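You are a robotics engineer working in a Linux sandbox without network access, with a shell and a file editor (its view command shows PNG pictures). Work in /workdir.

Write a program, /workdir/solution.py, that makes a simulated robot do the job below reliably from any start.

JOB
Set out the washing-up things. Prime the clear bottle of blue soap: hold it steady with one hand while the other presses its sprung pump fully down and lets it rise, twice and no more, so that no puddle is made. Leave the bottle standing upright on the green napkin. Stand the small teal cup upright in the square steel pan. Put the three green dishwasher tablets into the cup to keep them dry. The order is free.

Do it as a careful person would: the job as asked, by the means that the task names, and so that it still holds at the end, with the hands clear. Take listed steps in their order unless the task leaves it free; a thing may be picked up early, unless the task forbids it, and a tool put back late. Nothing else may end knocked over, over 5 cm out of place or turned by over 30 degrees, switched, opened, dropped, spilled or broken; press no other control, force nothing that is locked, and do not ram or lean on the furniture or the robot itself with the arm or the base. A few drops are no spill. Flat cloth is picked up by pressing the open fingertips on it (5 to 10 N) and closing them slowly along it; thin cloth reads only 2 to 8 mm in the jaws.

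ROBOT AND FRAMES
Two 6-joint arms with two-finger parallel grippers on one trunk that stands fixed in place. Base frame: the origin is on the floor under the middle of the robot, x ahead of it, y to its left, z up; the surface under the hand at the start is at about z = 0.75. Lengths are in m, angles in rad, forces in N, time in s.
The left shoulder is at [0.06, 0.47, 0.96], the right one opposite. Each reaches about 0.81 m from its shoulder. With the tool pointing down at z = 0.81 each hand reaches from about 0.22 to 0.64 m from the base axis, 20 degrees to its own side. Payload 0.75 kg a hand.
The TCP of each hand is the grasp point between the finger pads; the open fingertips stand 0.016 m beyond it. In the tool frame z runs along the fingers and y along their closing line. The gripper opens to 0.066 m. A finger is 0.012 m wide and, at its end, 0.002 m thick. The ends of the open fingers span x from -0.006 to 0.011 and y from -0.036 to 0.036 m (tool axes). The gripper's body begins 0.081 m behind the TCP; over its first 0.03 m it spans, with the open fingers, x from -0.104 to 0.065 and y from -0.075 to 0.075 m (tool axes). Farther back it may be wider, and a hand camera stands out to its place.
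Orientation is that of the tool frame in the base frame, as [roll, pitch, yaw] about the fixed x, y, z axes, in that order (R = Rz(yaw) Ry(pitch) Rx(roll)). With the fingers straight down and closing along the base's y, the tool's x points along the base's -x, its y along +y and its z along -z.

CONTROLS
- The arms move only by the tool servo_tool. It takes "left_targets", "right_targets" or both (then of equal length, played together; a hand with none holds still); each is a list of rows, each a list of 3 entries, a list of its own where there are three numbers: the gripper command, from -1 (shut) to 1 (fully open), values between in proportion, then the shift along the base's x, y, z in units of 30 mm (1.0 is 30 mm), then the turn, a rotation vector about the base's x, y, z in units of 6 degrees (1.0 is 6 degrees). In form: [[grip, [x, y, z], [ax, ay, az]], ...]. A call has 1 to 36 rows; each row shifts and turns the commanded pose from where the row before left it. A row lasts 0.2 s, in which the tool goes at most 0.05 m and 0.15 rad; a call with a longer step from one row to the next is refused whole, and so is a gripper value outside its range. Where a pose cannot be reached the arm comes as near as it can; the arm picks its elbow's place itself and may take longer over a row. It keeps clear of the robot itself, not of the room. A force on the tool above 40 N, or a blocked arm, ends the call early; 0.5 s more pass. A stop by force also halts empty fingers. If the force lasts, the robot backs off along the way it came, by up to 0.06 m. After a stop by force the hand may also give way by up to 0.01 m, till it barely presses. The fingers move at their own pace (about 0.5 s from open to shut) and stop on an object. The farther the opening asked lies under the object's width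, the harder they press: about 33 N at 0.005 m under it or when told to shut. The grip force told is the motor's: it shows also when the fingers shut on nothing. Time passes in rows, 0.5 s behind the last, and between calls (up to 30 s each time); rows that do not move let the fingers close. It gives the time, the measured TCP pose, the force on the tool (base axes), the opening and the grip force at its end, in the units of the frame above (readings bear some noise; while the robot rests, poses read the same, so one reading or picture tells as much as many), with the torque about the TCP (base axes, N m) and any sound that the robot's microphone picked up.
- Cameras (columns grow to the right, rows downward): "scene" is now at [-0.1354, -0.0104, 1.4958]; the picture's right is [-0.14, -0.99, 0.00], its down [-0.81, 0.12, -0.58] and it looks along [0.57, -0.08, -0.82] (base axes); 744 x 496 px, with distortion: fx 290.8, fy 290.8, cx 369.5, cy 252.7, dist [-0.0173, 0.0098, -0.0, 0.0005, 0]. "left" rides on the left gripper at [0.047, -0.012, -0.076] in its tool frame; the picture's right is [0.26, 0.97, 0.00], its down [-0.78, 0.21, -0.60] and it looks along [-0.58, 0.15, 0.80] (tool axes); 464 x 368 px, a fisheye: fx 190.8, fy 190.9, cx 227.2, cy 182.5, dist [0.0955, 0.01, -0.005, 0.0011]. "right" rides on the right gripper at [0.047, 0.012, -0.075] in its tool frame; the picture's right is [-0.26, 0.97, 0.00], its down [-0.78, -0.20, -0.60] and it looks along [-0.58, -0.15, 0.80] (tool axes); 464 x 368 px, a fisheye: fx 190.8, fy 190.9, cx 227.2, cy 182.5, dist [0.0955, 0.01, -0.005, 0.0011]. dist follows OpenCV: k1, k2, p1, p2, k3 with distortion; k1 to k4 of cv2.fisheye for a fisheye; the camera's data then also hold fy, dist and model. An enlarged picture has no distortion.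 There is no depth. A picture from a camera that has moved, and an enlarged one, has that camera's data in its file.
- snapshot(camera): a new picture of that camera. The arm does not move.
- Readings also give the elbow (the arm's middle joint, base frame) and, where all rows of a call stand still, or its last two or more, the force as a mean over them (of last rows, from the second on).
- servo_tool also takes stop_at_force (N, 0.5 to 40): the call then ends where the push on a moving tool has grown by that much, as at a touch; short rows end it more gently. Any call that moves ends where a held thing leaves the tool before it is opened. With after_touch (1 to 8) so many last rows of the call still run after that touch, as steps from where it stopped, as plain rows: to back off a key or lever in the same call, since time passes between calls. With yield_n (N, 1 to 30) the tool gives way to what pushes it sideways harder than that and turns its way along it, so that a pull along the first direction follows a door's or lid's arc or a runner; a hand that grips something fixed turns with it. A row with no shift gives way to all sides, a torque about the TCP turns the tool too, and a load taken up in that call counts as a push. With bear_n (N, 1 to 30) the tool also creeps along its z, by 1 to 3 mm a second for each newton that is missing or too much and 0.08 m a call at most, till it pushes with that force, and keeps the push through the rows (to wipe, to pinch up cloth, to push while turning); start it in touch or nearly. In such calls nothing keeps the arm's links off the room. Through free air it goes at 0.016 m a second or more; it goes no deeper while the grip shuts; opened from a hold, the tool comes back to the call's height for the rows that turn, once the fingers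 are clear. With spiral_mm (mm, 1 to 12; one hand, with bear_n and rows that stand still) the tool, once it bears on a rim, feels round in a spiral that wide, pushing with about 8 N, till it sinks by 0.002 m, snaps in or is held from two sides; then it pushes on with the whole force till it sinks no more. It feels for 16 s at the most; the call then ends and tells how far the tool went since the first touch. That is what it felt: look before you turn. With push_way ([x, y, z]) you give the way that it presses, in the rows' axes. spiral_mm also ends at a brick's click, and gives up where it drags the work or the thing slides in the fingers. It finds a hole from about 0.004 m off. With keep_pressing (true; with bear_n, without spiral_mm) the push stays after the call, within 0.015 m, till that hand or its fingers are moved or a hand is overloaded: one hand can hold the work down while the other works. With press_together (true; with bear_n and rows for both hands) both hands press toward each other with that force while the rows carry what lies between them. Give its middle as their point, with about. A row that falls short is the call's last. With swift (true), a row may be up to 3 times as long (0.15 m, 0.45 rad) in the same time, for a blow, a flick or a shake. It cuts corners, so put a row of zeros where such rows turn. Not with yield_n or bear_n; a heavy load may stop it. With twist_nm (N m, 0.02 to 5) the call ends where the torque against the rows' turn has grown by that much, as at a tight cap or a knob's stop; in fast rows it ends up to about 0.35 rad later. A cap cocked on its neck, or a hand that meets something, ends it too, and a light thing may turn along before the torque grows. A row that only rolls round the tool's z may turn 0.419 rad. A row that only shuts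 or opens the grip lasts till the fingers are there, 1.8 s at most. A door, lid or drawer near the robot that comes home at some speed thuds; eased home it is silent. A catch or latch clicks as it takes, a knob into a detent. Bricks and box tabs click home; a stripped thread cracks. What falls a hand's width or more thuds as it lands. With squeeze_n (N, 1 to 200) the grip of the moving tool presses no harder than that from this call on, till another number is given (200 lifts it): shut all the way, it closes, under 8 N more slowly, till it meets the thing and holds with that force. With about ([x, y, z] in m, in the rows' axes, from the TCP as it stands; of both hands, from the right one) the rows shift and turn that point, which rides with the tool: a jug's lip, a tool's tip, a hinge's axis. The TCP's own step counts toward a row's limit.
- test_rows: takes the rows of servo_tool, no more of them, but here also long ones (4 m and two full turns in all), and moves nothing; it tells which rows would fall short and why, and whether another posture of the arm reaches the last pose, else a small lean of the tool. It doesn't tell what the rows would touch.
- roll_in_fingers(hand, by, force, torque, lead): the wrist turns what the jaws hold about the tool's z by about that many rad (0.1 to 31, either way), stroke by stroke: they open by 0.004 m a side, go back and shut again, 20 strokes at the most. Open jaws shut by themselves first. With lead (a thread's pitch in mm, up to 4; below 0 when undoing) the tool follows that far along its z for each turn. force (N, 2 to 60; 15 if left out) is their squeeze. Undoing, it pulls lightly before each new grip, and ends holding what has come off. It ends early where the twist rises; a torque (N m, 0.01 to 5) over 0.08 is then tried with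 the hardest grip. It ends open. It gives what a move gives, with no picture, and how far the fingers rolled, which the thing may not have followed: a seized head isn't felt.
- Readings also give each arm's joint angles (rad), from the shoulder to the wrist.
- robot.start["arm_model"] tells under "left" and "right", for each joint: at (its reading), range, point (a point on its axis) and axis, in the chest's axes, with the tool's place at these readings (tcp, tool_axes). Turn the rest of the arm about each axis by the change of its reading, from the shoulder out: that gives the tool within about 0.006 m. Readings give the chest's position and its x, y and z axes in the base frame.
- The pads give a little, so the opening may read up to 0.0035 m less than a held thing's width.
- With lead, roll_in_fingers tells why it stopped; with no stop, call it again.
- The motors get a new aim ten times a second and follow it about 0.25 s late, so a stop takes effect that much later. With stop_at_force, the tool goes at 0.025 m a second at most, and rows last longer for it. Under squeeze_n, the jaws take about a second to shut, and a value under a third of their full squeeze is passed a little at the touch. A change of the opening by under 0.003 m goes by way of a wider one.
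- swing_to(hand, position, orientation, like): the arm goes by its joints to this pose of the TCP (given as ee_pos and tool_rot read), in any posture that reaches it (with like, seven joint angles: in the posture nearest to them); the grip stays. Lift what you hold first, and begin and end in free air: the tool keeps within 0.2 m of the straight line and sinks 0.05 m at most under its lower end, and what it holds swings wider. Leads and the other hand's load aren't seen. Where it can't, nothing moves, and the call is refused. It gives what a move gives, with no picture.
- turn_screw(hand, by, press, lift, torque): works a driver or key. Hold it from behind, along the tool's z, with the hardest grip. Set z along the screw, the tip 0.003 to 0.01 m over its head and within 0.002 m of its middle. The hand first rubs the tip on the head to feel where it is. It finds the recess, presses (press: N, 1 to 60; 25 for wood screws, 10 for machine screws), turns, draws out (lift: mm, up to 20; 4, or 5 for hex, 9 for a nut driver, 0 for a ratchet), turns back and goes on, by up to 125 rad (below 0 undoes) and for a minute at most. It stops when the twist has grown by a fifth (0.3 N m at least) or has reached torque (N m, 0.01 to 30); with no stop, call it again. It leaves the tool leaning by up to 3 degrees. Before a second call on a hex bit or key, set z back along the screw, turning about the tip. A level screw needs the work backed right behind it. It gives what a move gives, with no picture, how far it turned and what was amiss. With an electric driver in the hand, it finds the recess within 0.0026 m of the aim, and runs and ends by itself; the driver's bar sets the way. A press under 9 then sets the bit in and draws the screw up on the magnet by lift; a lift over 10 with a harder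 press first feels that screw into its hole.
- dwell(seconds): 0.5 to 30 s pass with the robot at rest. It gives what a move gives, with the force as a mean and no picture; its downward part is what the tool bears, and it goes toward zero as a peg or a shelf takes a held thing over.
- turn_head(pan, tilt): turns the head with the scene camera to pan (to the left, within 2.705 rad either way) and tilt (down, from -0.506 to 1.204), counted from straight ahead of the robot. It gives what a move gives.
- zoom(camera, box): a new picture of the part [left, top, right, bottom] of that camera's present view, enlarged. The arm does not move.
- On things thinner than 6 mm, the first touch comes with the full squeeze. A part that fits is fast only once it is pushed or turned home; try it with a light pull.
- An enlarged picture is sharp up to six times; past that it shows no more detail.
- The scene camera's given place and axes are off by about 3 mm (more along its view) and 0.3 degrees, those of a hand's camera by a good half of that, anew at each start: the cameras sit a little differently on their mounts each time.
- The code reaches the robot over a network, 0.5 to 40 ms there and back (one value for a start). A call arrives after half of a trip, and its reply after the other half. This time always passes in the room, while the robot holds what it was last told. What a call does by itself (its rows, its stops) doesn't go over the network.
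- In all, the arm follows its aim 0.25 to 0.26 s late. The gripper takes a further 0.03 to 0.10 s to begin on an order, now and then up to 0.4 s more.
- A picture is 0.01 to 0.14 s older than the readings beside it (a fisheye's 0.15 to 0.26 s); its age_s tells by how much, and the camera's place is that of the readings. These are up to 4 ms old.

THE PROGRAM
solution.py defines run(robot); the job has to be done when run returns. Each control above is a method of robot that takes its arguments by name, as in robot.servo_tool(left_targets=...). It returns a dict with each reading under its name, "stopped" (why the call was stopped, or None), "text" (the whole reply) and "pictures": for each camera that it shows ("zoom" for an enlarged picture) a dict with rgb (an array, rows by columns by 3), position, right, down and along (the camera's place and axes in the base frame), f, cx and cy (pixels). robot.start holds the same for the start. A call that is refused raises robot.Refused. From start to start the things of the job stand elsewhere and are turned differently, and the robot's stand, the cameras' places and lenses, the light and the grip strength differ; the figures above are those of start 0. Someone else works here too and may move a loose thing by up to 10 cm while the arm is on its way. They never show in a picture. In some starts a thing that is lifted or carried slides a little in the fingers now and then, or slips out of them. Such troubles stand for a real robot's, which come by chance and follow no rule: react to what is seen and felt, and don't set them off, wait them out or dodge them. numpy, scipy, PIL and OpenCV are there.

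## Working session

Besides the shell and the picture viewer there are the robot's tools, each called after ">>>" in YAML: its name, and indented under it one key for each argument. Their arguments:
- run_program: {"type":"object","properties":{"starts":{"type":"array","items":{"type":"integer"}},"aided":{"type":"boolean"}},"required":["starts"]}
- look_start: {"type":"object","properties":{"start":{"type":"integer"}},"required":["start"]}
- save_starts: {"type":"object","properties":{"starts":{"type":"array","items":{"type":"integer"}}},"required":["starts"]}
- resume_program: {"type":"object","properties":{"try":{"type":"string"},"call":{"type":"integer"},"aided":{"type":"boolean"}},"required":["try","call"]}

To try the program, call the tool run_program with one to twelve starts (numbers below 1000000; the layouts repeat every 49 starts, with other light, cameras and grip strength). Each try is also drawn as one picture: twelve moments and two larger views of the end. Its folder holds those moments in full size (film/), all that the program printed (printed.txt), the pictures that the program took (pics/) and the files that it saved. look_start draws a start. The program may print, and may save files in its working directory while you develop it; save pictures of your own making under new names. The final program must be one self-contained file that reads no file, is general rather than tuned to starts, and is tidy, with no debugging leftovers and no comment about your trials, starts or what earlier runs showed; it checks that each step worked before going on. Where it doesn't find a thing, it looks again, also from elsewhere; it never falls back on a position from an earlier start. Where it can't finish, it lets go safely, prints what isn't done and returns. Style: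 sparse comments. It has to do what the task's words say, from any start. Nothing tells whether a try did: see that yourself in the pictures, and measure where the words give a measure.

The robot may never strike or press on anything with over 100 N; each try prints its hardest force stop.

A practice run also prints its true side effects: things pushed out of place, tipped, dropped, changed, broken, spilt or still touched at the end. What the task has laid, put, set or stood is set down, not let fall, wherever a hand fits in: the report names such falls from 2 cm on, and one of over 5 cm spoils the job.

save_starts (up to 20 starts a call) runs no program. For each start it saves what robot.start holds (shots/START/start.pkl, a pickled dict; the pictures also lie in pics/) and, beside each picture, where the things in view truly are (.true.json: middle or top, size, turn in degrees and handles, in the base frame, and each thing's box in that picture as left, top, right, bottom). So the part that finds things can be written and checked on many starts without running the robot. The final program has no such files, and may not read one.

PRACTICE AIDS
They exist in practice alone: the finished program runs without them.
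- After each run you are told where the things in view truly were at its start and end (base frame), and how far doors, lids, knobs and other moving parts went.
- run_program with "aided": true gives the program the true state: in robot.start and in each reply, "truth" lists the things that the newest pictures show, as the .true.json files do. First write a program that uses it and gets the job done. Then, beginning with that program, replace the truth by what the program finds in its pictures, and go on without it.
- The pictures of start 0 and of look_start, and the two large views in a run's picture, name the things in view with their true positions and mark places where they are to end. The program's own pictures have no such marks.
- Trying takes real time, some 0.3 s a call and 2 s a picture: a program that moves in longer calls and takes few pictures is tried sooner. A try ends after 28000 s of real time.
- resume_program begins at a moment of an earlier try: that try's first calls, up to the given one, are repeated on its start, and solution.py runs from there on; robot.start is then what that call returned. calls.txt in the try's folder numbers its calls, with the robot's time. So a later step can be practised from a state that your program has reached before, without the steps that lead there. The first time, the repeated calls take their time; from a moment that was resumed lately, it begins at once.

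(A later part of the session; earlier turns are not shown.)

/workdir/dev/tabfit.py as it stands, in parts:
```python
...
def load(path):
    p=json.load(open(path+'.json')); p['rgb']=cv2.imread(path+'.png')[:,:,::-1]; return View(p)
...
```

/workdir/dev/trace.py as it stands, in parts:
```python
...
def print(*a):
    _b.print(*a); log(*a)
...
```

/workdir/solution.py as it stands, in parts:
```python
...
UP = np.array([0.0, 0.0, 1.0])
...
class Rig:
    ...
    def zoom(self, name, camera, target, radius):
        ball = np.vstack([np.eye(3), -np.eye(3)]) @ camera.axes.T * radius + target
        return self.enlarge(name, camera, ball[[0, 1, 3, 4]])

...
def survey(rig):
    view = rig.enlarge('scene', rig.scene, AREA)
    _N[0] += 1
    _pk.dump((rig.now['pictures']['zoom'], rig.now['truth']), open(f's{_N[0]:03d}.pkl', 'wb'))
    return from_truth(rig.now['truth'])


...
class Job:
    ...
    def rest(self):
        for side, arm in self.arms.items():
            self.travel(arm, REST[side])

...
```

```bash
cd /workdir && cat src/b_plan.py
```

```text
# ---------------------------------------------------------------- planning

def block(low, high):
    axes = [np.linspace(a, b, int((b - a) / 0.02) + 2) for a, b in zip(low, high)]
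    return np.stack(np.meshgrid(*axes), -1).reshape(-1, 3)


NAPKIN_GAP = 0.006
HAND_BODY = np.vstack([block([-0.022, -0.075, -0.111], [0.022, 0.075, -0.081]),
                       block([-0.104, -0.025, -0.111], [-0.03, 0.025, -0.081]),
                       block([-0.125, -0.035, -0.2], [0.035, 0.035, -0.125]),
                       block([0.03, -0.027, -0.095], [0.065, 0.027, -0.06])])


@lru_cache(maxsize=None)
def fingers(width):
    return np.vstack([finger(width, sign, *np.arange(0, 0.09, 0.007)) for sign in (1, -1)])


def hand(p, R, width=OPEN):
    return np.vstack([fingers(round(width, 3)), HAND_BODY]) @ R.T + p


def posture(side, p, R):
    """How hard a pose is to hold, and the easiest joint angles for it; None when out of reach."""
    reach, options = stretch(side, p, R), []
    for bend in (1, -1) if reach < 0.592 else ():
        q = inverse(side, p, R, bend)
        margin = min(*(q - JOINT_LOW), *(JOINT_HIGH - q), abs(q[4]) - 0.25)
        if margin > 0.02:
            cramp = 3 * max(0, 0.5 - margin) + 30 * max(0, 0.12 - margin)
            options.append((max(0, reach - 0.55) / 0.03 + cramp + 0.05 * norm(q[3:]), q))
    return min(options, key=lambda option: option[0], default=None)


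def outward(side, p):
    return bearing(p[:3] - SHOULDER[side])


def within_reach(side, p, R):
    while stretch(side, p, R) > 0.596 and norm((p - SHOULDER[side])[:2]) > 0.3:
        p = p - 0.002 * level(outward(side, p))
    return p, R


def post_gap(points, centre, radius, top):
    return np.maximum(np.hypot(*(points[:, :2] - centre[:2]).T) - radius, points[:, 2] - top)


def nozzle_gap(points, bottle, down=0.0):
    x, y, z = ((points - bottle[:3]) @ about(2, bottle[5])).T
    return np.sqrt((x - np.clip(x, 0.02, 0.058)) ** 2 + y ** 2 + (z - np.clip(z, 0.038 - down, 0.038)) ** 2) - 0.0055


class Layout:
    """Poses of the things, None for one that is not in sight, and points where something else lies on the napkin."""

    def __init__(self):
        self.bottle = self.cup = self.pan = self.napkin = None
        self.tablets = []
        self.clutter = np.zeros((0, 3))

    def clearance(self, points, skip=None):
        """The least distance from the points to the robot's own deck and to all things but one."""
        gaps = [np.maximum(points[:, 0] - 0.15, points[:, 2] - 0.835)]
        if self.bottle is not None and self.bottle is not skip:
            gaps += [post_gap(points, self.bottle, BOTTLE_RADIUS, self.bottle[2] + BOTTLE_TOP),
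                     post_gap(points, self.bottle, 0.021, self.bottle[2] + PUMP_TOP), nozzle_gap(points, self.bottle)]
        if self.cup is not None and self.cup is not skip:
            gaps.append(post_gap(points, self.cup, CUP_RADIUS, self.cup[2]))
        if self.pan is not None:
            inside = np.abs((points - self.pan[:3]) @ about(2, self.pan[5]))[:, :2].max(1)
            gaps.append(np.maximum(np.abs(inside - PAN_HALF + 0.005) - 0.005, points[:, 2] - self.pan[2]))
        for tablet in self.tablets:
            if tablet is not skip:
                local = (points - tablet[:3]) @ about(2, tablet[5])
                gaps.append(np.maximum((np.abs(local[:, :2]) - TABLET[:2] / 2).max(1), local[:, 2]))
        return min(gap.min() for gap in gaps)

    def room(self, p, R, width, skip=None):
        """Clearance of a hand; only its fingers may come near the table."""
        return min(self.clearance(hand(p, R, width), skip), (HAND_BODY @ R[2]).min() + p[2] - TABLE - 0.006)

    def passable(self, side, stops, width, skip):
        """Whether a hand can go straight from pose to pose, within its joints' ranges and clear of things."""
        start = posture(side, *stops[0])
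        if start is None:
            return False
        q = start[1]
        for (p0, R0), (p1, R1) in zip(stops, stops[1:]):
            spin = turn_of(R1 @ R0.T)
            count = int(max(norm(p1 - p0) / 0.025, norm(spin) / 0.15)) + 1
            for t in np.arange(1, count + 1) / count:
                p, R = p0 + t * (p1 - p0), turn(t * spin) @ R0
                q, before = inverse(side, p, R, np.sign(q[4])), q
                if (stretch(side, p, R) > 0.597 or np.abs(q - before).max() > 0.7 or abs(q[4]) < 0.2
                        or (q < JOINT_LOW).any() or (q > JOINT_HIGH).any() or self.room(p, R, width, skip) < 0.002):
                    return False
        return True

    def in_pan(self, p):
        return self.pan is not None and inset(self.pan, PAN_HALF, p) > 0

    def on_napkin(self, p):
        return inset(self.napkin, NAPKIN_HALF, p)

    def space(self, p, skip):
        """How far round a place on the table nothing stands or lies."""
        p = at_height(p, TABLE)
        return min(self.clearance(p[None], skip), np.linalg.norm(self.clutter - p, axis=1).min(initial=1))

    def catch(self, bottle):
        """How much bare napkin there is round the point where the soap will land."""
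        drip = bottle[:3] + SPOUT * level(bottle[5])
        return min(self.on_napkin(drip), self.space(drip, self.bottle))


def inset(square, half, p):
    return half - np.abs((p[:3] - square[:3]) @ about(2, square[5]))[:2].max()


def grid(middle, half, step):
    steps = np.arange(-half, half + 1e-6, step)
    return [np.array([middle[0] + x, middle[1] + y, middle[2]]) for x, y in product(steps, steps)]


def from_above(*heights):
    return tuple(height * UP for height in heights)


class Grip(namedtuple("Grip", "side R offset width way")):
    """In a thing's own axes: a hand's attitude, the place of its fingertips and the stages of its way there."""

    def pose(self, thing, shift=0.0):
        axes = frame(thing)
        return thing[:3] + axes @ (self.offset + shift - self.R @ TIP), axes @ self.R

    def stage(self, thing, shift):
        return within_reach(self.side, *self.pose(thing, shift))

    def cost(self, layout, thing, margin, skip=None):
        """Strain and tightness of this grip, infinite if it cannot be had."""
        p, R = self.pose(thing)
        strain = posture(self.side, p, R)
        room = layout.room(p, R, self.width, thing if skip is None else skip) if strain else -1
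        return strain[0] + 100 * max(0, 0.02 - room) if room > margin else np.inf

    def approachable(self, layout, thing):
        stops = [self.pose(thing)] + [self.stage(thing, shift) for shift in self.way[::-1]]
        return layout.passable(self.side, stops, self.width, thing)

    def nozzle_gap(self, shifts, width, down=0.0):
        return min(nozzle_gap(hand(*self.pose(np.zeros(6), shift), width), np.zeros(6), down).min() for shift in shifts)


def ranked(options):
    """The options whose first entry, the cost, is finite, cheapest first."""
    return sorted((option for option in options if np.isfinite(option[0])), key=lambda option: option[0])


def workable(layout, thing, options):
    return ((cost, grip) for cost, grip in ranked(options) if grip.approachable(layout, thing))


def holding_grips(layout, side):
    """The bottle is wider than the jaws, so the open fingers steady it by bearing on both sides of its shoulder."""
    bottle, options = layout.bottle, []
    for aside in range(-65, 66, 5):
        azimuth = outward(side, bottle) - bottle[5] + aside * DEG
        back = -level(azimuth)
        way = (0.07 * back + 0.05 * UP, 0.02 * back + 0.025 * UP, 0.004 * back + 0.009 * UP)
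        grip = Grip(side, tool(azimuth, 27 * DEG, np.pi), (BOTTLE_TOP + 0.006) * UP + 0.008 * back, 0.06, way)
        gap = grip.nozzle_gap((0.006 * back, -0.008 * back, *way[1:]), grip.width, STROKE)
        if gap > 0.004:
            cost = grip.cost(layout, bottle, 0.012) + abs(abs(aside) - 25) * DEG + 300 * max(0, 0.012 - gap)
            options.append((cost, grip))
    return workable(layout, bottle, options)


def pushing_grips(layout, side):
    """The shut fingertips on the middle of the pump."""
    bottle, options = layout.bottle, []
    for aside, pitch in product(range(-45, 46, 15), (35, 45, 55, 65)):
        R = tool(outward(side, bottle) - bottle[5] + aside * DEG, pitch * DEG)
        grip = Grip(side, R, (PUMP_TOP + 0.006) * UP, 0.0, from_above(0.065, 0.032, 0.013))
        if grip.nozzle_gap([0.0], 0.0) > 0.004:
            options.append((grip.cost(layout, bottle, 0.012) + (abs(aside) + 2 * abs(pitch - 55)) * DEG, grip))
    return workable(layout, bottle, options)


def plan_priming(layout):
    """The cost and the grips of the best pair of hands that keep apart."""
    bottle, pairs = layout.bottle, [(np.inf, None, None)]
    for holder, presser in (("right", "left"), ("left", "right")):
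        holds = [(cost, hold, cKDTree(hand(*hold.pose(bottle), hold.width)))
                 for cost, hold in holding_grips(layout, holder)]
        for push_cost, push in pushing_grips(layout, presser) if holds else ():
            points = hand(*push.pose(bottle, -0.01 * UP), 0.0)
            for cost, hold, body in holds:
                apart = body.query(points[points[:, 2] > bottle[2] + 0.065])[0].min()
                if apart > 0.028:
                    pairs.append((cost + push_cost + 100 * max(0, 0.05 - apart), hold, push))
    return min(pairs, key=lambda pair: pair[0])


def bottle_grips(layout, side):
    """The fingers take the pump's head from two sides, their tips so low that the pump cannot be pushed in."""
    bottle, options = layout.bottle, []
    for azimuth, pitch in product(np.radians(range(0, 360, 10)), np.radians(range(40, 131, 10))):
        height = BOTTLE_TOP + 0.002 + 0.005 * abs(np.cos(pitch))
        offset = height * UP + (0.033 - height) / np.tan(pitch) * level(azimuth)
        grip = Grip(side, tool(azimuth, pitch), offset, 0.06, from_above(0.085, 0.05, 0.025, 0.01))
        cost = grip.cost(layout, bottle, 0.012) + 1.5 * abs(pitch - 80 * DEG)
        if np.isfinite(cost):
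            p, R = grip.pose(bottle)
            gap = min(grip.nozzle_gap([0.0], 0.038), grip.nozzle_gap([0.0], 0.05),
                      grip.nozzle_gap(from_above(0, 0.012, 0.024), grip.width))
            if gap > 0.004 and layout.clearance(HAND_BODY @ R.T + p) > 0.01:
                options.append((cost + 300 * max(0, 0.012 - gap), grip))
    return workable(layout, bottle, options)


def tablet_grips(layout, tablet, side, quarters):
    """Grips across a tablet's width (even quarters) or length, if need be a little askew."""
    options = []
    for quarter, askew, tip, gap in product(quarters, (0, 10, -10, 20, -20), range(-40, 41, 10), (0.018, 0.012)):
        width = TABLET[1 - quarter % 2] + gap + 0.004 * bool(askew)
        grip = Grip(side, tool((90 * quarter + askew) * DEG, (90 + tip) * DEG), -0.007 * UP, width,
                    from_above(0.085, 0.045, 0.027, 0.013))
        options.append((grip.cost(layout, tablet, 0.004) + 0.04 * abs(tip) + 0.15 * abs(askew) + (gap < 0.015), grip))
    return workable(layout, tablet, options)


def dropping_grips(layout, depth):
    """The left hand's fingertips, with a tablet between them, this deep in the cup."""
    way, options = from_above(*(depth + np.array([0.065, 0.04, 0.022, 0.004]))), []
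    for angle, tip in product(range(0, 360, 20), (0, -10, -20)):
        grip = Grip("left", tool(angle * DEG, (90 + tip) * DEG), -depth * UP, TABLET[1], way)
        options.append((grip.cost(layout, layout.cup, 0.012) + 0.1 * abs(tip), grip))
    return workable(layout, layout.cup, options)


def cup_grips(layout):
    """One finger inside the cup and one outside."""
    options = []
    for angle, tip, inner in product(range(0, 360, 20), (0, 10, -10, 20, -20, 30), (1, -1)):
        offset = inner * (CUP_RADIUS - 0.002) * level((angle + 90) * DEG) - 0.014 * UP
        grip = Grip("left", tool(angle * DEG, (90 + tip) * DEG), offset, 0.02, from_above(0.08, 0.045, 0.022))
        options.append((grip.cost(layout, layout.cup, 0.01) + 0.05 * abs(tip), grip))
    return workable(layout, layout.cup, options)


def room_round(layout, p):
    """How far round a point, at its height, there is nothing but the bottle."""
    for radius in np.arange(0.03, 0.065, 0.002):
        if layout.clearance(ring(radius, 0) + p, layout.bottle) < 0.001:
            return radius
    return 0.065


def bottle_way(layout, goal):
    """The bottle's shortest low way to the goal: how high to lift it, and a place to pass."""
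    start, goal = at_height(layout.bottle, TABLE), at_height(goal, TABLE)
    sideways = level(bearing(goal - start) + np.pi / 2)
    vias = [start + share * (goal - start) + aside * sideways
            for aside in (0, 0.03, -0.03, 0.06, -0.06, 0.1, -0.1) for share in (0.5, 0.25, 0.0, -0.15)]
    for lift in (0.018, 0.034):
        low = (lift - 0.014) * UP
        need = min(BOTTLE_RADIUS + 0.02, room_round(layout, start + low) - 0.002)
        for via in vias:
            if all(room_round(layout, p + low) > need for p in [*np.linspace(start, via, 12), *np.linspace(via, goal, 20)]):
                return lift, via
    return CUP_HEIGHT + 0.02, vias[0]


def priming_places(layout):
    """Poses for the bottle beside the napkin, in reach of both arms, with the nozzle over the cloth."""
    places, trial = [], copy(layout)
    for quarter, along in product(range(4), np.arange(-0.125, 0.126, 0.025)):
        yaw = layout.napkin[5] + quarter * np.pi / 2
        p = layout.napkin[:3] - (NAPKIN_HALF + BOTTLE_RADIUS + NAPKIN_GAP) * level(yaw) + along * level(yaw + np.pi / 2)
        trial.bottle = pose(at_height(p, TABLE + COLLAR_Z), yaw)
        if norm((p - SHOULDER["left"])[:2]) < 0.78 and layout.space(p, layout.bottle) > BOTTLE_RADIUS + 0.015 \
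                and layout.space(p + SPOUT * level(yaw), layout.bottle) > 0.025:
            places.append((0.5 * plan_priming(trial)[0] + 20 * max(0, abs(along) - 0.1), trial.bottle))
    return ranked(places)


def any_turn(places):
    return [(cost, pose(p, yaw)) for cost, p in places for yaw in np.radians(range(0, 360, 20))]


def napkin_places(layout):
    middle = at_height(layout.napkin, TABLE + COLLAR_Z)
    places = [(30 * norm(p - middle), p) for p in grid(middle, 0.06, 0.02)
              if layout.on_napkin(p) > 0.095 and layout.space(p, layout.bottle) > BOTTLE_RADIUS + 0.015]
    return any_turn(ranked(places)[:9])


def halfway_places(layout, thing, middle, radius):
    """Free places near a point, for handing a thing on or taking a new grip."""
    places = [(20 * norm(p - middle), p) for p in grid(middle, 0.12, 0.03)
              if not layout.in_pan(p) and layout.space(p, thing) > radius]
    return any_turn(ranked(places)[:5])


def pan_places(layout):
    middle = at_height(layout.pan, TABLE + 0.004 + CUP_HEIGHT)
    return any_turn((25 * gap, middle - gap * level(outward("left", middle))) for gap in (0, 0.015, 0.03, 0.045))


Carry = namedtuple("Carry", "grip lift places")


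def plan_carry(layout, thing, grips, goals, way):
    """The cheapest way to take the thing to one of the goals; way(goal) gives the lift and the places to pass."""
    options, ways = [], {}
    for (grip_cost, grip), (goal_cost, goal) in product(islice(grips, 60), goals):
        angle = wrap(goal[5] - thing[5])
        strain = posture(grip.side, *grip.pose(goal))
        if strain:
            options.append((grip_cost + goal_cost + strain[0] + 0.5 * abs(angle), grip, goal, angle))
    for _, grip, goal, angle in ranked(options)[:300]:
        if np.isfinite(grip.cost(layout, goal, 0.01, thing)):
            if tuple(goal[:2]) not in ways:
                ways[tuple(goal[:2])] = way(goal)
            lift, via = ways[tuple(goal[:2])]
            places = [thing, pose(at_height(via, goal[2]), thing[5] + angle / 2), goal]
            stops = [grip.pose(thing)] + [grip.pose(place, lift * UP) for place in places]
            if layout.passable(grip.side, stops, grip.width, thing):
                return Carry(grip, lift, places)
    return None


def plan_bottle(layout, goals):
    carries = (plan_carry(layout, layout.bottle, bottle_grips(layout, side), goals, partial(bottle_way, layout))
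               for side in ("right", "left"))
    return next(filter(None, carries), None)


def over_the_pan(thing, goal):
    return PAN_HEIGHT + 0.018, (thing[:3] + goal[:3]) / 2
```

```bash
cd /workdir && cat src/d_job.py && cat dev/build.sh dev/trace.py dev/truth_survey.py dev/dbg.py
```

```text
# ---------------------------------------------------------------- the job

Kind = namedtuple("Kind", "name shape radius sigma widths")
BOTTLE = Kind("the bottle", bottle_shape, 0.07, [0.01, 0.01, 0.01, 0.07, 0.07, 1e-4], (0.033, 0.046))
CUP = Kind("the cup", cup_shape, 0.055, [0.01, 0.01, 0.01, 0.02, 0.02, 1e-4], (-0.001, 0.008))
TAB = Kind("the tablet", tablet_shape, 0.028, [0.01, 0.01, 0.01, 0.005, 0.005, 0.2], (0.012, 0.042))

REST = {side: inverse(side, np.array([0.28, -0.4 * s, 1.1]), tool(0.3 * s, np.pi / 2), 1) for side, s in MIRROR.items()}
SHOULDER_JOINT = np.eye(6)[1]
DROP_DEPTHS = (0.017, 0.014, 0.008)


class Job:
    def __init__(self, robot):
        self.rig = Rig(robot)
        self.arms = {"left": self.rig.left, "right": self.rig.right}
        self.layout = Layout()
        self.presses = self.stowed = 0

    def travel(self, arm, goal):
        """Swing to these joint angles, with the arm raised on the way if it would pass close to something."""
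        def room(*stops):
            poses = [forward(arm.side, q) for a, b in zip(stops, stops[1:]) for q in np.linspace(a, b, 16)]
            return min(min(self.layout.room(p, R, OPEN), p[2] - TABLE - 0.02) for p, R in poses)

        start = arm.q
        need = min(0.06, room(start, start), room(goal, goal)) - 0.006
        ways = [(start, start - first * SHOULDER_JOINT, goal - last * SHOULDER_JOINT, goal)
                for first, last in ((0, 0), (0, 0.25), (0.25, 0), (0.25, 0.25), (0, 0.5), (0.5, 0), (0.5, 0.5))]
        way = next((way for way in ways if room(*way) > need), ways[-1])
        for before, q in zip(way, way[1:]):
            if norm(q - before) > 0.1:
                arm.swing(q)

    def rest(self):
        for side, arm in self.arms.items():
            self.travel(arm, REST[side])

    def spot(self, arm, thing, kind, reach):
        view = arm.look(thing[:3], kind.radius + reach)
        seen, quality = locate(view, kind.shape, thing[:6], kind.sigma, reach)
        if quality < 0.5:
            raise Trouble(f"{kind.name} is not where it was")
        return seen

    def home_in(self, grip, thing, kind):
        """Come down to a grip in stages, each corrected by the hand's camera. Gives the thing as the arm reads it."""
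        arm = self.arms[grip.side]
        bend = np.sign(posture(grip.side, *grip.pose(thing))[1][4])
        self.travel(arm, inverse(grip.side, *grip.stage(thing, grip.way[0] + 0.012 * UP), bend))
        for i, shift in enumerate(grip.way):
            for _ in range(3):
                arm.go(*grip.stage(thing, shift), step=0.012)
                thing = self.spot(arm, thing, kind, 0.012 if i else 0.03)
                if norm((grip.stage(thing, shift)[0] - arm.p)[:2]) < 0.003 + 0.12 * norm(shift):
                    break
        arm.go(*grip.pose(thing), step=0.008)
        return thing

    def withdraw(self, grip, thing):
        arm = self.arms[grip.side]
        for shift in grip.way[1::-1]:
            arm.go(*grip.stage(thing, shift), step=0.015)

    def check_hold(self, arm, kind):
        if not kind.widths[0] < arm.width < kind.widths[1]:
            raise Trouble(f"{kind.name} is not in the fingers")

    def take(self, grip, thing, kind, lift):
        arm = self.arms[grip.side]
        arm.jaws(grip.width)
        seen = self.home_in(grip, thing, kind)
        arm.jaws(0.0)
        self.check_hold(arm, kind)
        arm.go(*grip.stage(seen, lift * UP), step=0.012, within=0.004)
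        self.check_hold(arm, kind)
        return seen

    def set_down(self, grip, place):
        arm = self.arms[grip.side]
        arm.move(*grip.pose(place, 0.008 * UP), step=0.01)
        arm.press(4, 2.6)
        arm.jaws(grip.width)
        arm.rise(0.008)
        self.withdraw(grip, place)

    def carry(self, plan, kind):
        grip, arm = plan.grip, self.arms[plan.grip.side]
        seen = self.take(grip, plan.places[0], kind, plan.lift)
        places = [place + seen - plan.places[0] for place in plan.places]
        for place in places[1:]:
            arm.go(*grip.stage(place, plan.lift * UP), step=0.015, within=0.005)
            self.check_hold(arm, kind)
        self.set_down(grip, places[-1])

    def pump(self, holder, bottle):
        """The bottle's pose as the holding hand sees it, with the depth of the pump as a seventh number."""
        view = holder.look(bottle[:3], 0.08)
        sigma = [0.005, 0.005, 0.005, 0.03, 0.03, 1e-4, 0.01]
        fits = [fit(view, bottle_shape, [*bottle[:6], down], sigma, (14, 8, 4, 2)) for down in (0, STROKE / 2, STROKE)]
        seen, quality = max(fits, key=lambda result: result[1])
        if quality < 0.5:
            raise Trouble("the pump is not in sight")
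        return seen

    def steady(self, hold, bottle):
        """Bear on the bottle, and see that both fingertips are on its shoulder."""
        holder = self.arms[hold.side]
        holder.press(10, keep_pressing=True)
        bottle = self.pump(holder, bottle)
        for side in (-0.5, 0.5):
            x, y, z = (holder.p + holder.R @ (TIP + [0, side * holder.width, 0]) - bottle[:3]) @ frame(bottle)
            if np.hypot(x, y) > BOTTLE_RADIUS or abs(z - hold.offset[2]) > 0.003:
                raise Trouble("the bottle is not held")
        return bottle

    def prime(self, hold, push):
        holder, presser = self.arms[hold.side], self.arms[push.side]
        holder.jaws(hold.width)
        presser.jaws(0.0)
        held = self.steady(hold, self.home_in(hold, self.layout.bottle, BOTTLE))
        top = held[6]
        bottle = self.home_in(push, self.layout.bottle, BOTTLE)
        while True:
            self.presses += 1
            for force in (12, 18, 24):
                presser.press(force, keep_pressing=True)
                held = self.pump(holder, held)
                if held[6] - top > STROKE - 0.001:
                    break
            if held[6] - top < 0.7 * STROKE:
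                self.presses -= 1
                raise Trouble("the pump did not go down")
            presser.rise(STROKE + 0.015)
            held = self.pump(holder, held)
            if held[6] - top > 0.003:
                raise Trouble("the pump did not rise")
            if self.presses == 2:
                break
            bottle = self.spot(presser, bottle, BOTTLE, 0.012)
            presser.go(*push.pose(bottle), step=0.008)
        self.withdraw(push, bottle)
        self.travel(presser, REST[push.side])
        holder.rise(0.01)
        self.withdraw(hold, held)

    def fetch(self, grip, tablet):
        self.take(grip, tablet, TAB, 0.06)
        self.layout.tablets = [other for other in self.layout.tablets if other is not tablet]
        p, R = grip.pose(tablet)
        self.rig.left.load = (tablet_shape(tablet)[0].points - p) @ R
        self.deliver()

    def deliver(self):
        arm = self.rig.left
        _, drop = next(dropping_grips(self.layout, DROP_DEPTHS[min(self.stowed, 2)]), (None, None))
        if drop is None:
            raise Trouble("the cup is out of reach")
        cup = self.home_in(drop, self.layout.cup, CUP)
        self.check_hold(arm, TAB)
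        for _ in range(3):
            arm.jaws(arm.width + 0.0055)
            if arm.jaws(0.006) < TAB.widths[0]:
                break
            arm.rise(0.006)
        else:
            raise Trouble("the tablet stays in the fingers")
        arm.load = None
        self.stowed += 1
        self.withdraw(drop, cup)

    def bottle_step(self):
        layout = self.layout
        if layout.bottle is None or layout.napkin is None or not self.bottle_left():
            return None
        if self.presses < 2 and layout.catch(layout.bottle) > 0.02:
            _, hold, push = plan_priming(layout)
            if hold:
                return partial(self.prime, hold, push)
        plan = plan_bottle(layout, priming_places(layout) if self.presses < 2 else napkin_places(layout))
        if plan is None:
            plan = plan_bottle(layout, halfway_places(layout, layout.bottle, np.array([0.36, -0.05, TABLE + COLLAR_Z]), 0.06))
        return plan and partial(self.carry, plan, BOTTLE)

    def tablet_step(self):
        layout = self.layout
        if layout.cup is None:
            return None
        if self.rig.left.load is not None:
            return self.deliver
        options = ranked((cost, grip, tablet) for tablet in layout.tablets
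                         for cost, grip in islice(tablet_grips(layout, tablet, "left", (0, 2)), 1))
        if options:
            return partial(self.fetch, *options[0][1:])
        for tablet, side in product(layout.tablets, ("left", "right")):
            goals = halfway_places(layout, tablet, np.array([0.3, 0.06, TABLE + TABLET[2]]), 0.05)
            plan = plan_carry(layout, tablet, tablet_grips(layout, tablet, side, range(4)), goals, partial(over_the_pan, tablet))
            if plan:
                return partial(self.carry, plan, TAB)
        return None

    def cup_step(self):
        layout = self.layout
        if layout.cup is None or layout.pan is None or layout.in_pan(layout.cup):
            return None
        plan = plan_carry(layout, layout.cup, cup_grips(layout), pan_places(layout), partial(over_the_pan, layout.cup))
        return plan and partial(self.carry, plan, CUP)

    def bottle_left(self):
        return self.presses < 2 or self.layout.on_napkin(self.layout.bottle) < 0.075

    def let_go(self):
        for side, arm in self.arms.items():
            if norm(arm.q - REST[side]) > 0.2:
                if arm.load is not None and not TAB.widths[0] < arm.width:
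                    arm.load = None
                if arm.load is None and arm.width > 0.001:
                    arm.jaws(min(OPEN, arm.width + 0.015))
                arm.rise(0.004)
                arm.go(*within_reach(side, arm.p + 0.07 * UP, arm.R))

    def run(self):
        self.rest()
        for arm in self.arms.values():
            arm.find_mount()
        for _ in range(20):
            self.layout = survey(self.rig)
            step = self.rig.left.load is not None and self.tablet_step() or self.bottle_step() or self.tablet_step() or self.cup_step()
            if not step:
                break
            try:
                step()
            except Trouble as trouble:
                print("TROUBLE", trouble)
                self.let_go()
            self.rest()


def run(robot):
    Job(robot).run()
cd /workdir
case $1 in
truth) cat src/a_core.py src/b_plan.py dev/dbg.py dev/truth_survey.py src/d_job.py dev/trace.py > solution.py;;
trace) cat src/a_core.py src/b_plan.py src/c_see.py src/d_job.py dev/dbg.py dev/trace.py dev/trace_see.py > solution.py;;
final) cat src/a_core.py src/b_plan.py src/c_see.py src/d_job.py > solution.py;;
esac
python -c "import ast; ast.parse(open('solution.py').read())"


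# ---- dev only: trace to a file
import builtins as _b
_LOG = open('trace.txt', 'w')
def log(*a):
    _b.print(*a, file=_LOG, flush=True)
def print(*a):
    _b.print(*a); log(*a)
_locate = locate
_RIG = []
def locate(view, shape, x0, sigma, reach, *a):
    x, q = _locate(view, shape, x0, sigma, reach, *a)
    log(f'  d{_N[0] + 1:03d} see', shape.__name__[:3], 'jump', mm(x[:3] - x0[:3]), 'lean/yaw', np.round((x[3:6] - np.r_[0, 0, x0[5]]) / DEG, 1), 'q %.2f' % q)
    shot(view, shape(x), shape.__name__[:3])
    return x, q
_LAST = {}
def _tr(full=False):
    out = []
    for t in _RIG[0].now.get('truth', []):
        s = None
        if t['name'] in ('hand soap bottle', 'brush cup', 'dishwasher tablet'):
            s = t['name'].split()[-1][:3] + ' %.0f %.0f %.0f t%s' % (t['centre'][0] * 1e3, t['centre'][1] * 1e3, t['foot_top_z'][0] * 1e3, t.get('tilt'))
        if t['name'] == 'hand soap pump': s = 'pump %.1f' % abs(t['now'] * 1e3)
        if s: out.append(s)
    new = [s for s in out if full or s not in _LAST.get('all', [])]
    if out: _LAST['all'] = out
    return '; '.join(new)
def _wrap(cls, name, after):
    f = getattr(cls, name)
    def g(self, *a, **k):
        t0 = _RIG[0].now['time'] if _RIG else 0
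        r = f(self, *a, **k)
        after(self, r, a, k, t0)
        return r
    setattr(cls, name, g)
_wrap(Rig, '__init__', lambda s, r, a, k, t0: _RIG.append(s))
def _call(s, r, a, k, t0):
    _LAST['n'] = _LAST.get('n', 0) + 1
    if r.get('stopped'): print('STOP call', _LAST['n'], r['stopped'])
    if 'heard' in r.get('text', '') or 'thud' in r.get('text', ''): log('   SOUND', [l for l in r['text'].splitlines() if 'thud' in l or 'heard' in l])
_wrap(Rig, 'call', _call)
for _n in ('press', 'rise', 'jaws'):
    _wrap(Arm, _n, lambda s, r, a, k, t0, _n=_n: log(f' {s.side[0]} {_n}{np.round(a, 3).tolist()} p', mm(s.p), 'w', mm(s.width), 'g', s.read('gripper_force'), 'F', s.read('force'), 'dt %.1f' % (s.rig.now['time'] - t0), '|', _tr()))
_wrap(Arm, 'go', lambda s, r, a, k, t0: log(f' {s.side[0]} go off', mm(s.p - a[0]), '|', _tr()))
_wrap(Job, 'pump', lambda s, r, a, k, t0: log('  pump depth', mm(r[6]), 'tips', mm((a[0].p + a[0].R @ TIP - r[:3]) @ frame(r) @ about(2, bearing(a[0].R[:, 2]) - r[5])), 'Fh', a[0].read('force'), _tr()))
def _final(s, r, a, k, t0):
    grip, kind = a[0], a[2]; arm = s.arms[grip.side]
    x, q = _locate(arm.look(r[:3], kind.radius + 0.012), kind.shape, r[:6], kind.sigma, 0.012)
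    log('  FINAL', kind.name[4:7], 'err', mm((arm.p - grip.pose(x)[0]) @ about(2, bearing(arm.R[:, 1]) - np.pi / 2)), 'q %.2f' % q, 'pitch %.0f' % np.degrees(np.arcsin(-arm.R[2, 2])), 'stretch %.3f' % stretch(arm.side, arm.p, arm.R))
_wrap(Job, 'home_in', _final)
for _n in ('prime', 'carry', 'fetch', 'deliver', 'let_go'):
    def _before(name):
        f = getattr(Job, name)
        def g(self, *a, **k):
            log(name.upper(), 't=%.0f' % self.rig.now['time'], 'call', _LAST['n'], _tr(True)); return f(self, *a, **k)
        setattr(Job, name, g)
    _before(_n)


# ---- dev only: survey from the truth
def from_truth(items):
    L = Layout()
    for t in items:
        n = t['name']
        if n == 'hand soap bottle': L.bottle = pose(at_height(t['centre'], t['foot_top_z'][0] + COLLAR_Z), t['yaw'] * DEG - np.pi / 2)
        if n == 'brush cup': L.cup = pose(at_height(t['centre'], t['foot_top_z'][1]))
        if n == 'cakepan': L.pan = pose(at_height(t['top'], TABLE + PAN_HEIGHT), t['yaw'] * DEG)
        if n == 'green napkin': L.napkin = pose(at_height(t['centre'], TABLE), bearing(np.subtract(t['corners'][1], t['corners'][0])))
        if n == 'bunch of keys': L.clutter = ring(0.035, 0) + at_height(t['centre'], TABLE)
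        if n == 'dishwasher tablet': L.tablets.append(pose(at_height(t['centre'], t['foot_top_z'][1]), t['yaw'] * DEG))
    if L.cup is not None: L.tablets = [t for t in L.tablets if norm(t[:2] - L.cup[:2]) > 0.03]
    return L
AREA = np.array([[x, y, TABLE] for x in (0.19, 0.8) for y in (-0.45, 0.45)])
def survey(rig):
    view = rig.enlarge('scene', rig.scene, AREA)
    _N[0] += 1
    _pk.dump((rig.now['pictures']['zoom'], rig.now['truth']), open(f's{_N[0]:03d}.pkl', 'wb'))
    return from_truth(rig.now['truth'])


# ---- dev only
import pickle as _pk
np.set_printoptions(precision=1, suppress=True, linewidth=200)
_N = [0]
def shot(view, parts, name):
    im = np.ascontiguousarray(view.rgb[:, :, ::-1]).astype(np.uint8)
    for part in parts:
        hull = cv2.convexHull(view.project(part.points).astype(np.float32))[:, 0]
        cv2.polylines(im, [np.round(hull * 16).astype(np.int32)], True, (0, 0, 255) if part.feature else (0, 255, 255), 1, cv2.LINE_AA, 4)
    _N[0] += 1
    cv2.imwrite(f'd{_N[0]:03d}_{name}.jpg', im)
def truth(rig, name):
    return [t for t in rig.now.get('truth', []) if t['name'] == name]
def mm(v): return np.round(np.asarray(v) * 1000, 1)
```

View /workdir/start0/pics/000_scene.png

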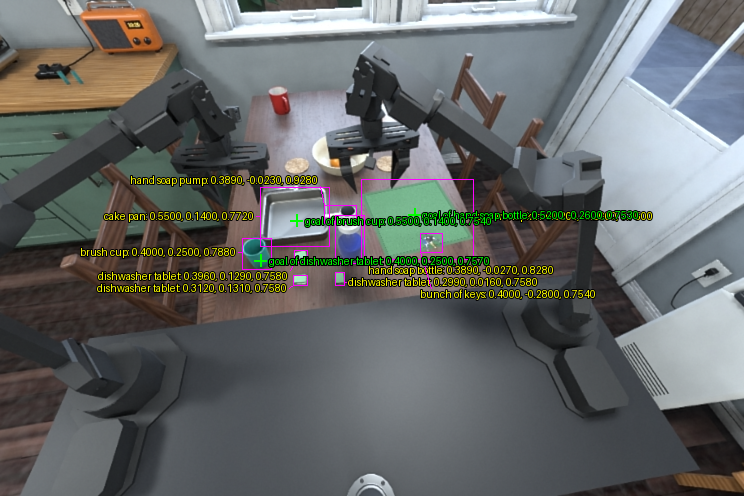

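```bash
cd /workdir && ls runs/ && ls runs/022_start0 && ls shots/3 shots/3/pics && python -c "
import json
for t in json.load(open('shots/3/pics/000_scene.true.json')): print(t)
" ; nproc; free -g
```

```text
004_start0
005_start0
006_start0
007_start0
008_start0
008_start5
009_start0
010_start0
011_start0
012_start0
013_start0
014_start0
015_start0
016_start0
017_start0
018_start0
019_start0
020_start0
021_start101
021_start102
021_start103
022_start0
022_start101
022_start102
022_start103
calls.txt
d002_bot.jpg
d003_bot.jpg
d004_bot.jpg
d005_bot.jpg
d007_bot.jpg
d008_bot.jpg
d009_bot.jpg
d010_bot.jpg
d011_bot.jpg
d012_bot.jpg
d013_bot.jpg
film
film.png
pics
printed.txt
s001.pkl
s006.pkl
s014.pkl
solution.py
trace.txt
shots/3:
pics
start.pkl

shots/3/pics:
000_left.json
000_left.png
000_left.true.json
000_right.json
000_right.png
000_right.true.json
000_scene.json
000_scene.png
000_scene.true.json
time_s
things
2
               total        used        free      shared  buff/cache   available
Mem:               3           0           3           0           0           3
Swap:              0           0           0
```

```bash
cd /workdir && cat dev/surv.py dev/show.py && cat > dev/e16.py <<'EOF'


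def run(robot):
    job = Job(robot)
    job.rest()
    rig = job.rig
    L = survey(rig)
    extra = {}
    if L.bottle is not None:
        rig.zoom('scene', rig.scene, L.bottle[:3] - 0.04 * UP, 0.13)
        extra['bottle'] = rig.now['pictures']['zoom']
    _pk.dump(extra, open('extra.pkl', 'wb'))
EOF
sh dev/build.sh truth && cat dev/e16.py >> solution.py && python -c "
import json
d=json.load(open('shots/3/pics/000_scene.true.json'))
for t in d['things']: print(t)
"
```

```text
import pickle,glob,cv2,numpy as np,sys
sys.path.insert(0,'/workdir/dev')
from mont import mont
ims=[]
for f in sorted(glob.glob(f'/workdir/runs/{sys.argv[1]}*/s*.pkl'))[int(sys.argv[2]):int(sys.argv[3])]:
    p,t=pickle.load(open(f,'rb')); ims.append(np.ascontiguousarray(np.asarray(p['rgb'])[:,:,::-1]))
mont(ims,2 if len(ims)>1 else 1,'/workdir/dev/v.png')
import sys,glob,cv2,numpy as np,os
sys.path.insert(0,'/workdir/dev')
from mont import mont
# show.py run cols width pattern...
run=glob.glob(f'/workdir/runs/{sys.argv[1]}*')[0]; cols=int(sys.argv[2]); W=int(sys.argv[3])
fs=[]
for pat in sys.argv[4:]: fs+=sorted(glob.glob(f'{run}/{pat}'))
ims=[]
for f in fs:
    im=cv2.imread(f); s=W/im.shape[1]; im=cv2.resize(im,None,fx=s,fy=s,interpolation=cv2.INTER_AREA if s<1 else cv2.INTER_CUBIC)
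    cv2.putText(im,os.path.basename(f)[:-4],(4,14),0,0.5,(0,255,255),1); ims.append(im)
mont(ims,cols,'/workdir/dev/v.png'); print(len(ims))
{'name': 'hand soap bottle', 'centre': [0.375, -0.015, 0.828], 'size': [0.078, 0.078, 0.157], 'yaw': 168.0, 'tilt': 0, 'foot_top_z': [0.75, 0.907], 'box': [358, 277, 388, 329]}
{'name': 'hand soap pump', 'centre': [0.376, -0.011, 0.928], 'handles': [[0.375, -0.015, 0.944]], 'moves': 'slides', 'axis': [0.0, 0.0, -1.0], 'now': -0.0, 'shut_open': [0.0, 0.013], 'box': [348, 267, 382, 285]}
{'name': 'green napkin', 'centre': [0.52, -0.26, 0.75], 'corners': [[0.392, -0.43, 0.75], [0.689, -0.388, 0.75], [0.647, -0.091, 0.75], [0.35, -0.133, 0.75]], 'top_z': 0.753, 'own_corners': [[0.647, -0.091, 0.75], [0.35, -0.133, 0.75], [0.392, -0.43, 0.75], [0.689, -0.388, 0.75]], 'lies_open': 1.0, 'box': [397, 242, 515, 325]}
{'name': 'brush cup', 'centre': [0.4, 0.25, 0.788], 'size': [0.064, 0.061, 0.075], 'yaw': 180.0, 'tilt': 0, 'foot_top_z': [0.75, 0.825], 'box': [265, 286, 292, 320]}
{'name': 'cakepan', 'top': [0.55, 0.14, 0.754], 'size': [0.194, 0.194], 'yaw': 180.0}
{'name': 'dishwasher tablet', 'centre': [0.289, 0.13, 0.758], 'size': [0.036, 0.026, 0.016], 'yaw': 31.0, 'tilt': 0, 'foot_top_z': [0.75, 0.766], 'box': [311, 336, 326, 352]}
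{'name': 'dishwasher tablet', 'centre': [0.294, 0.032, 0.758], 'size': [0.036, 0.026, 0.016], 'yaw': -157.0, 'tilt': 0, 'foot_top_z': [0.75, 0.766], 'box': [349, 334, 363, 350]}
{'name': 'dishwasher tablet', 'centre': [0.502, -0.029, 0.758], 'size': [0.036, 0.026, 0.016], 'yaw': -138.0, 'tilt': 0, 'foot_top_z': [0.75, 0.766]}
{'name': 'bunch of keys', 'centre': [0.4, -0.28, 0.754], 'size': [0.07, 0.064, 0.007], 'yaw': -150.0, 'tilt': 4, 'foot_top_z': [0.748, 0.76], 'box': [454, 299, 477, 321]}
{'name': 'cake pan', 'centre': [0.55, 0.14, 0.772], 'size': [0.2, 0.2, 0.045], 'yaw': 180.0, 'tilt': 0, 'foot_top_z': [0.75, 0.795], 'box': [285, 240, 356, 297]}
```

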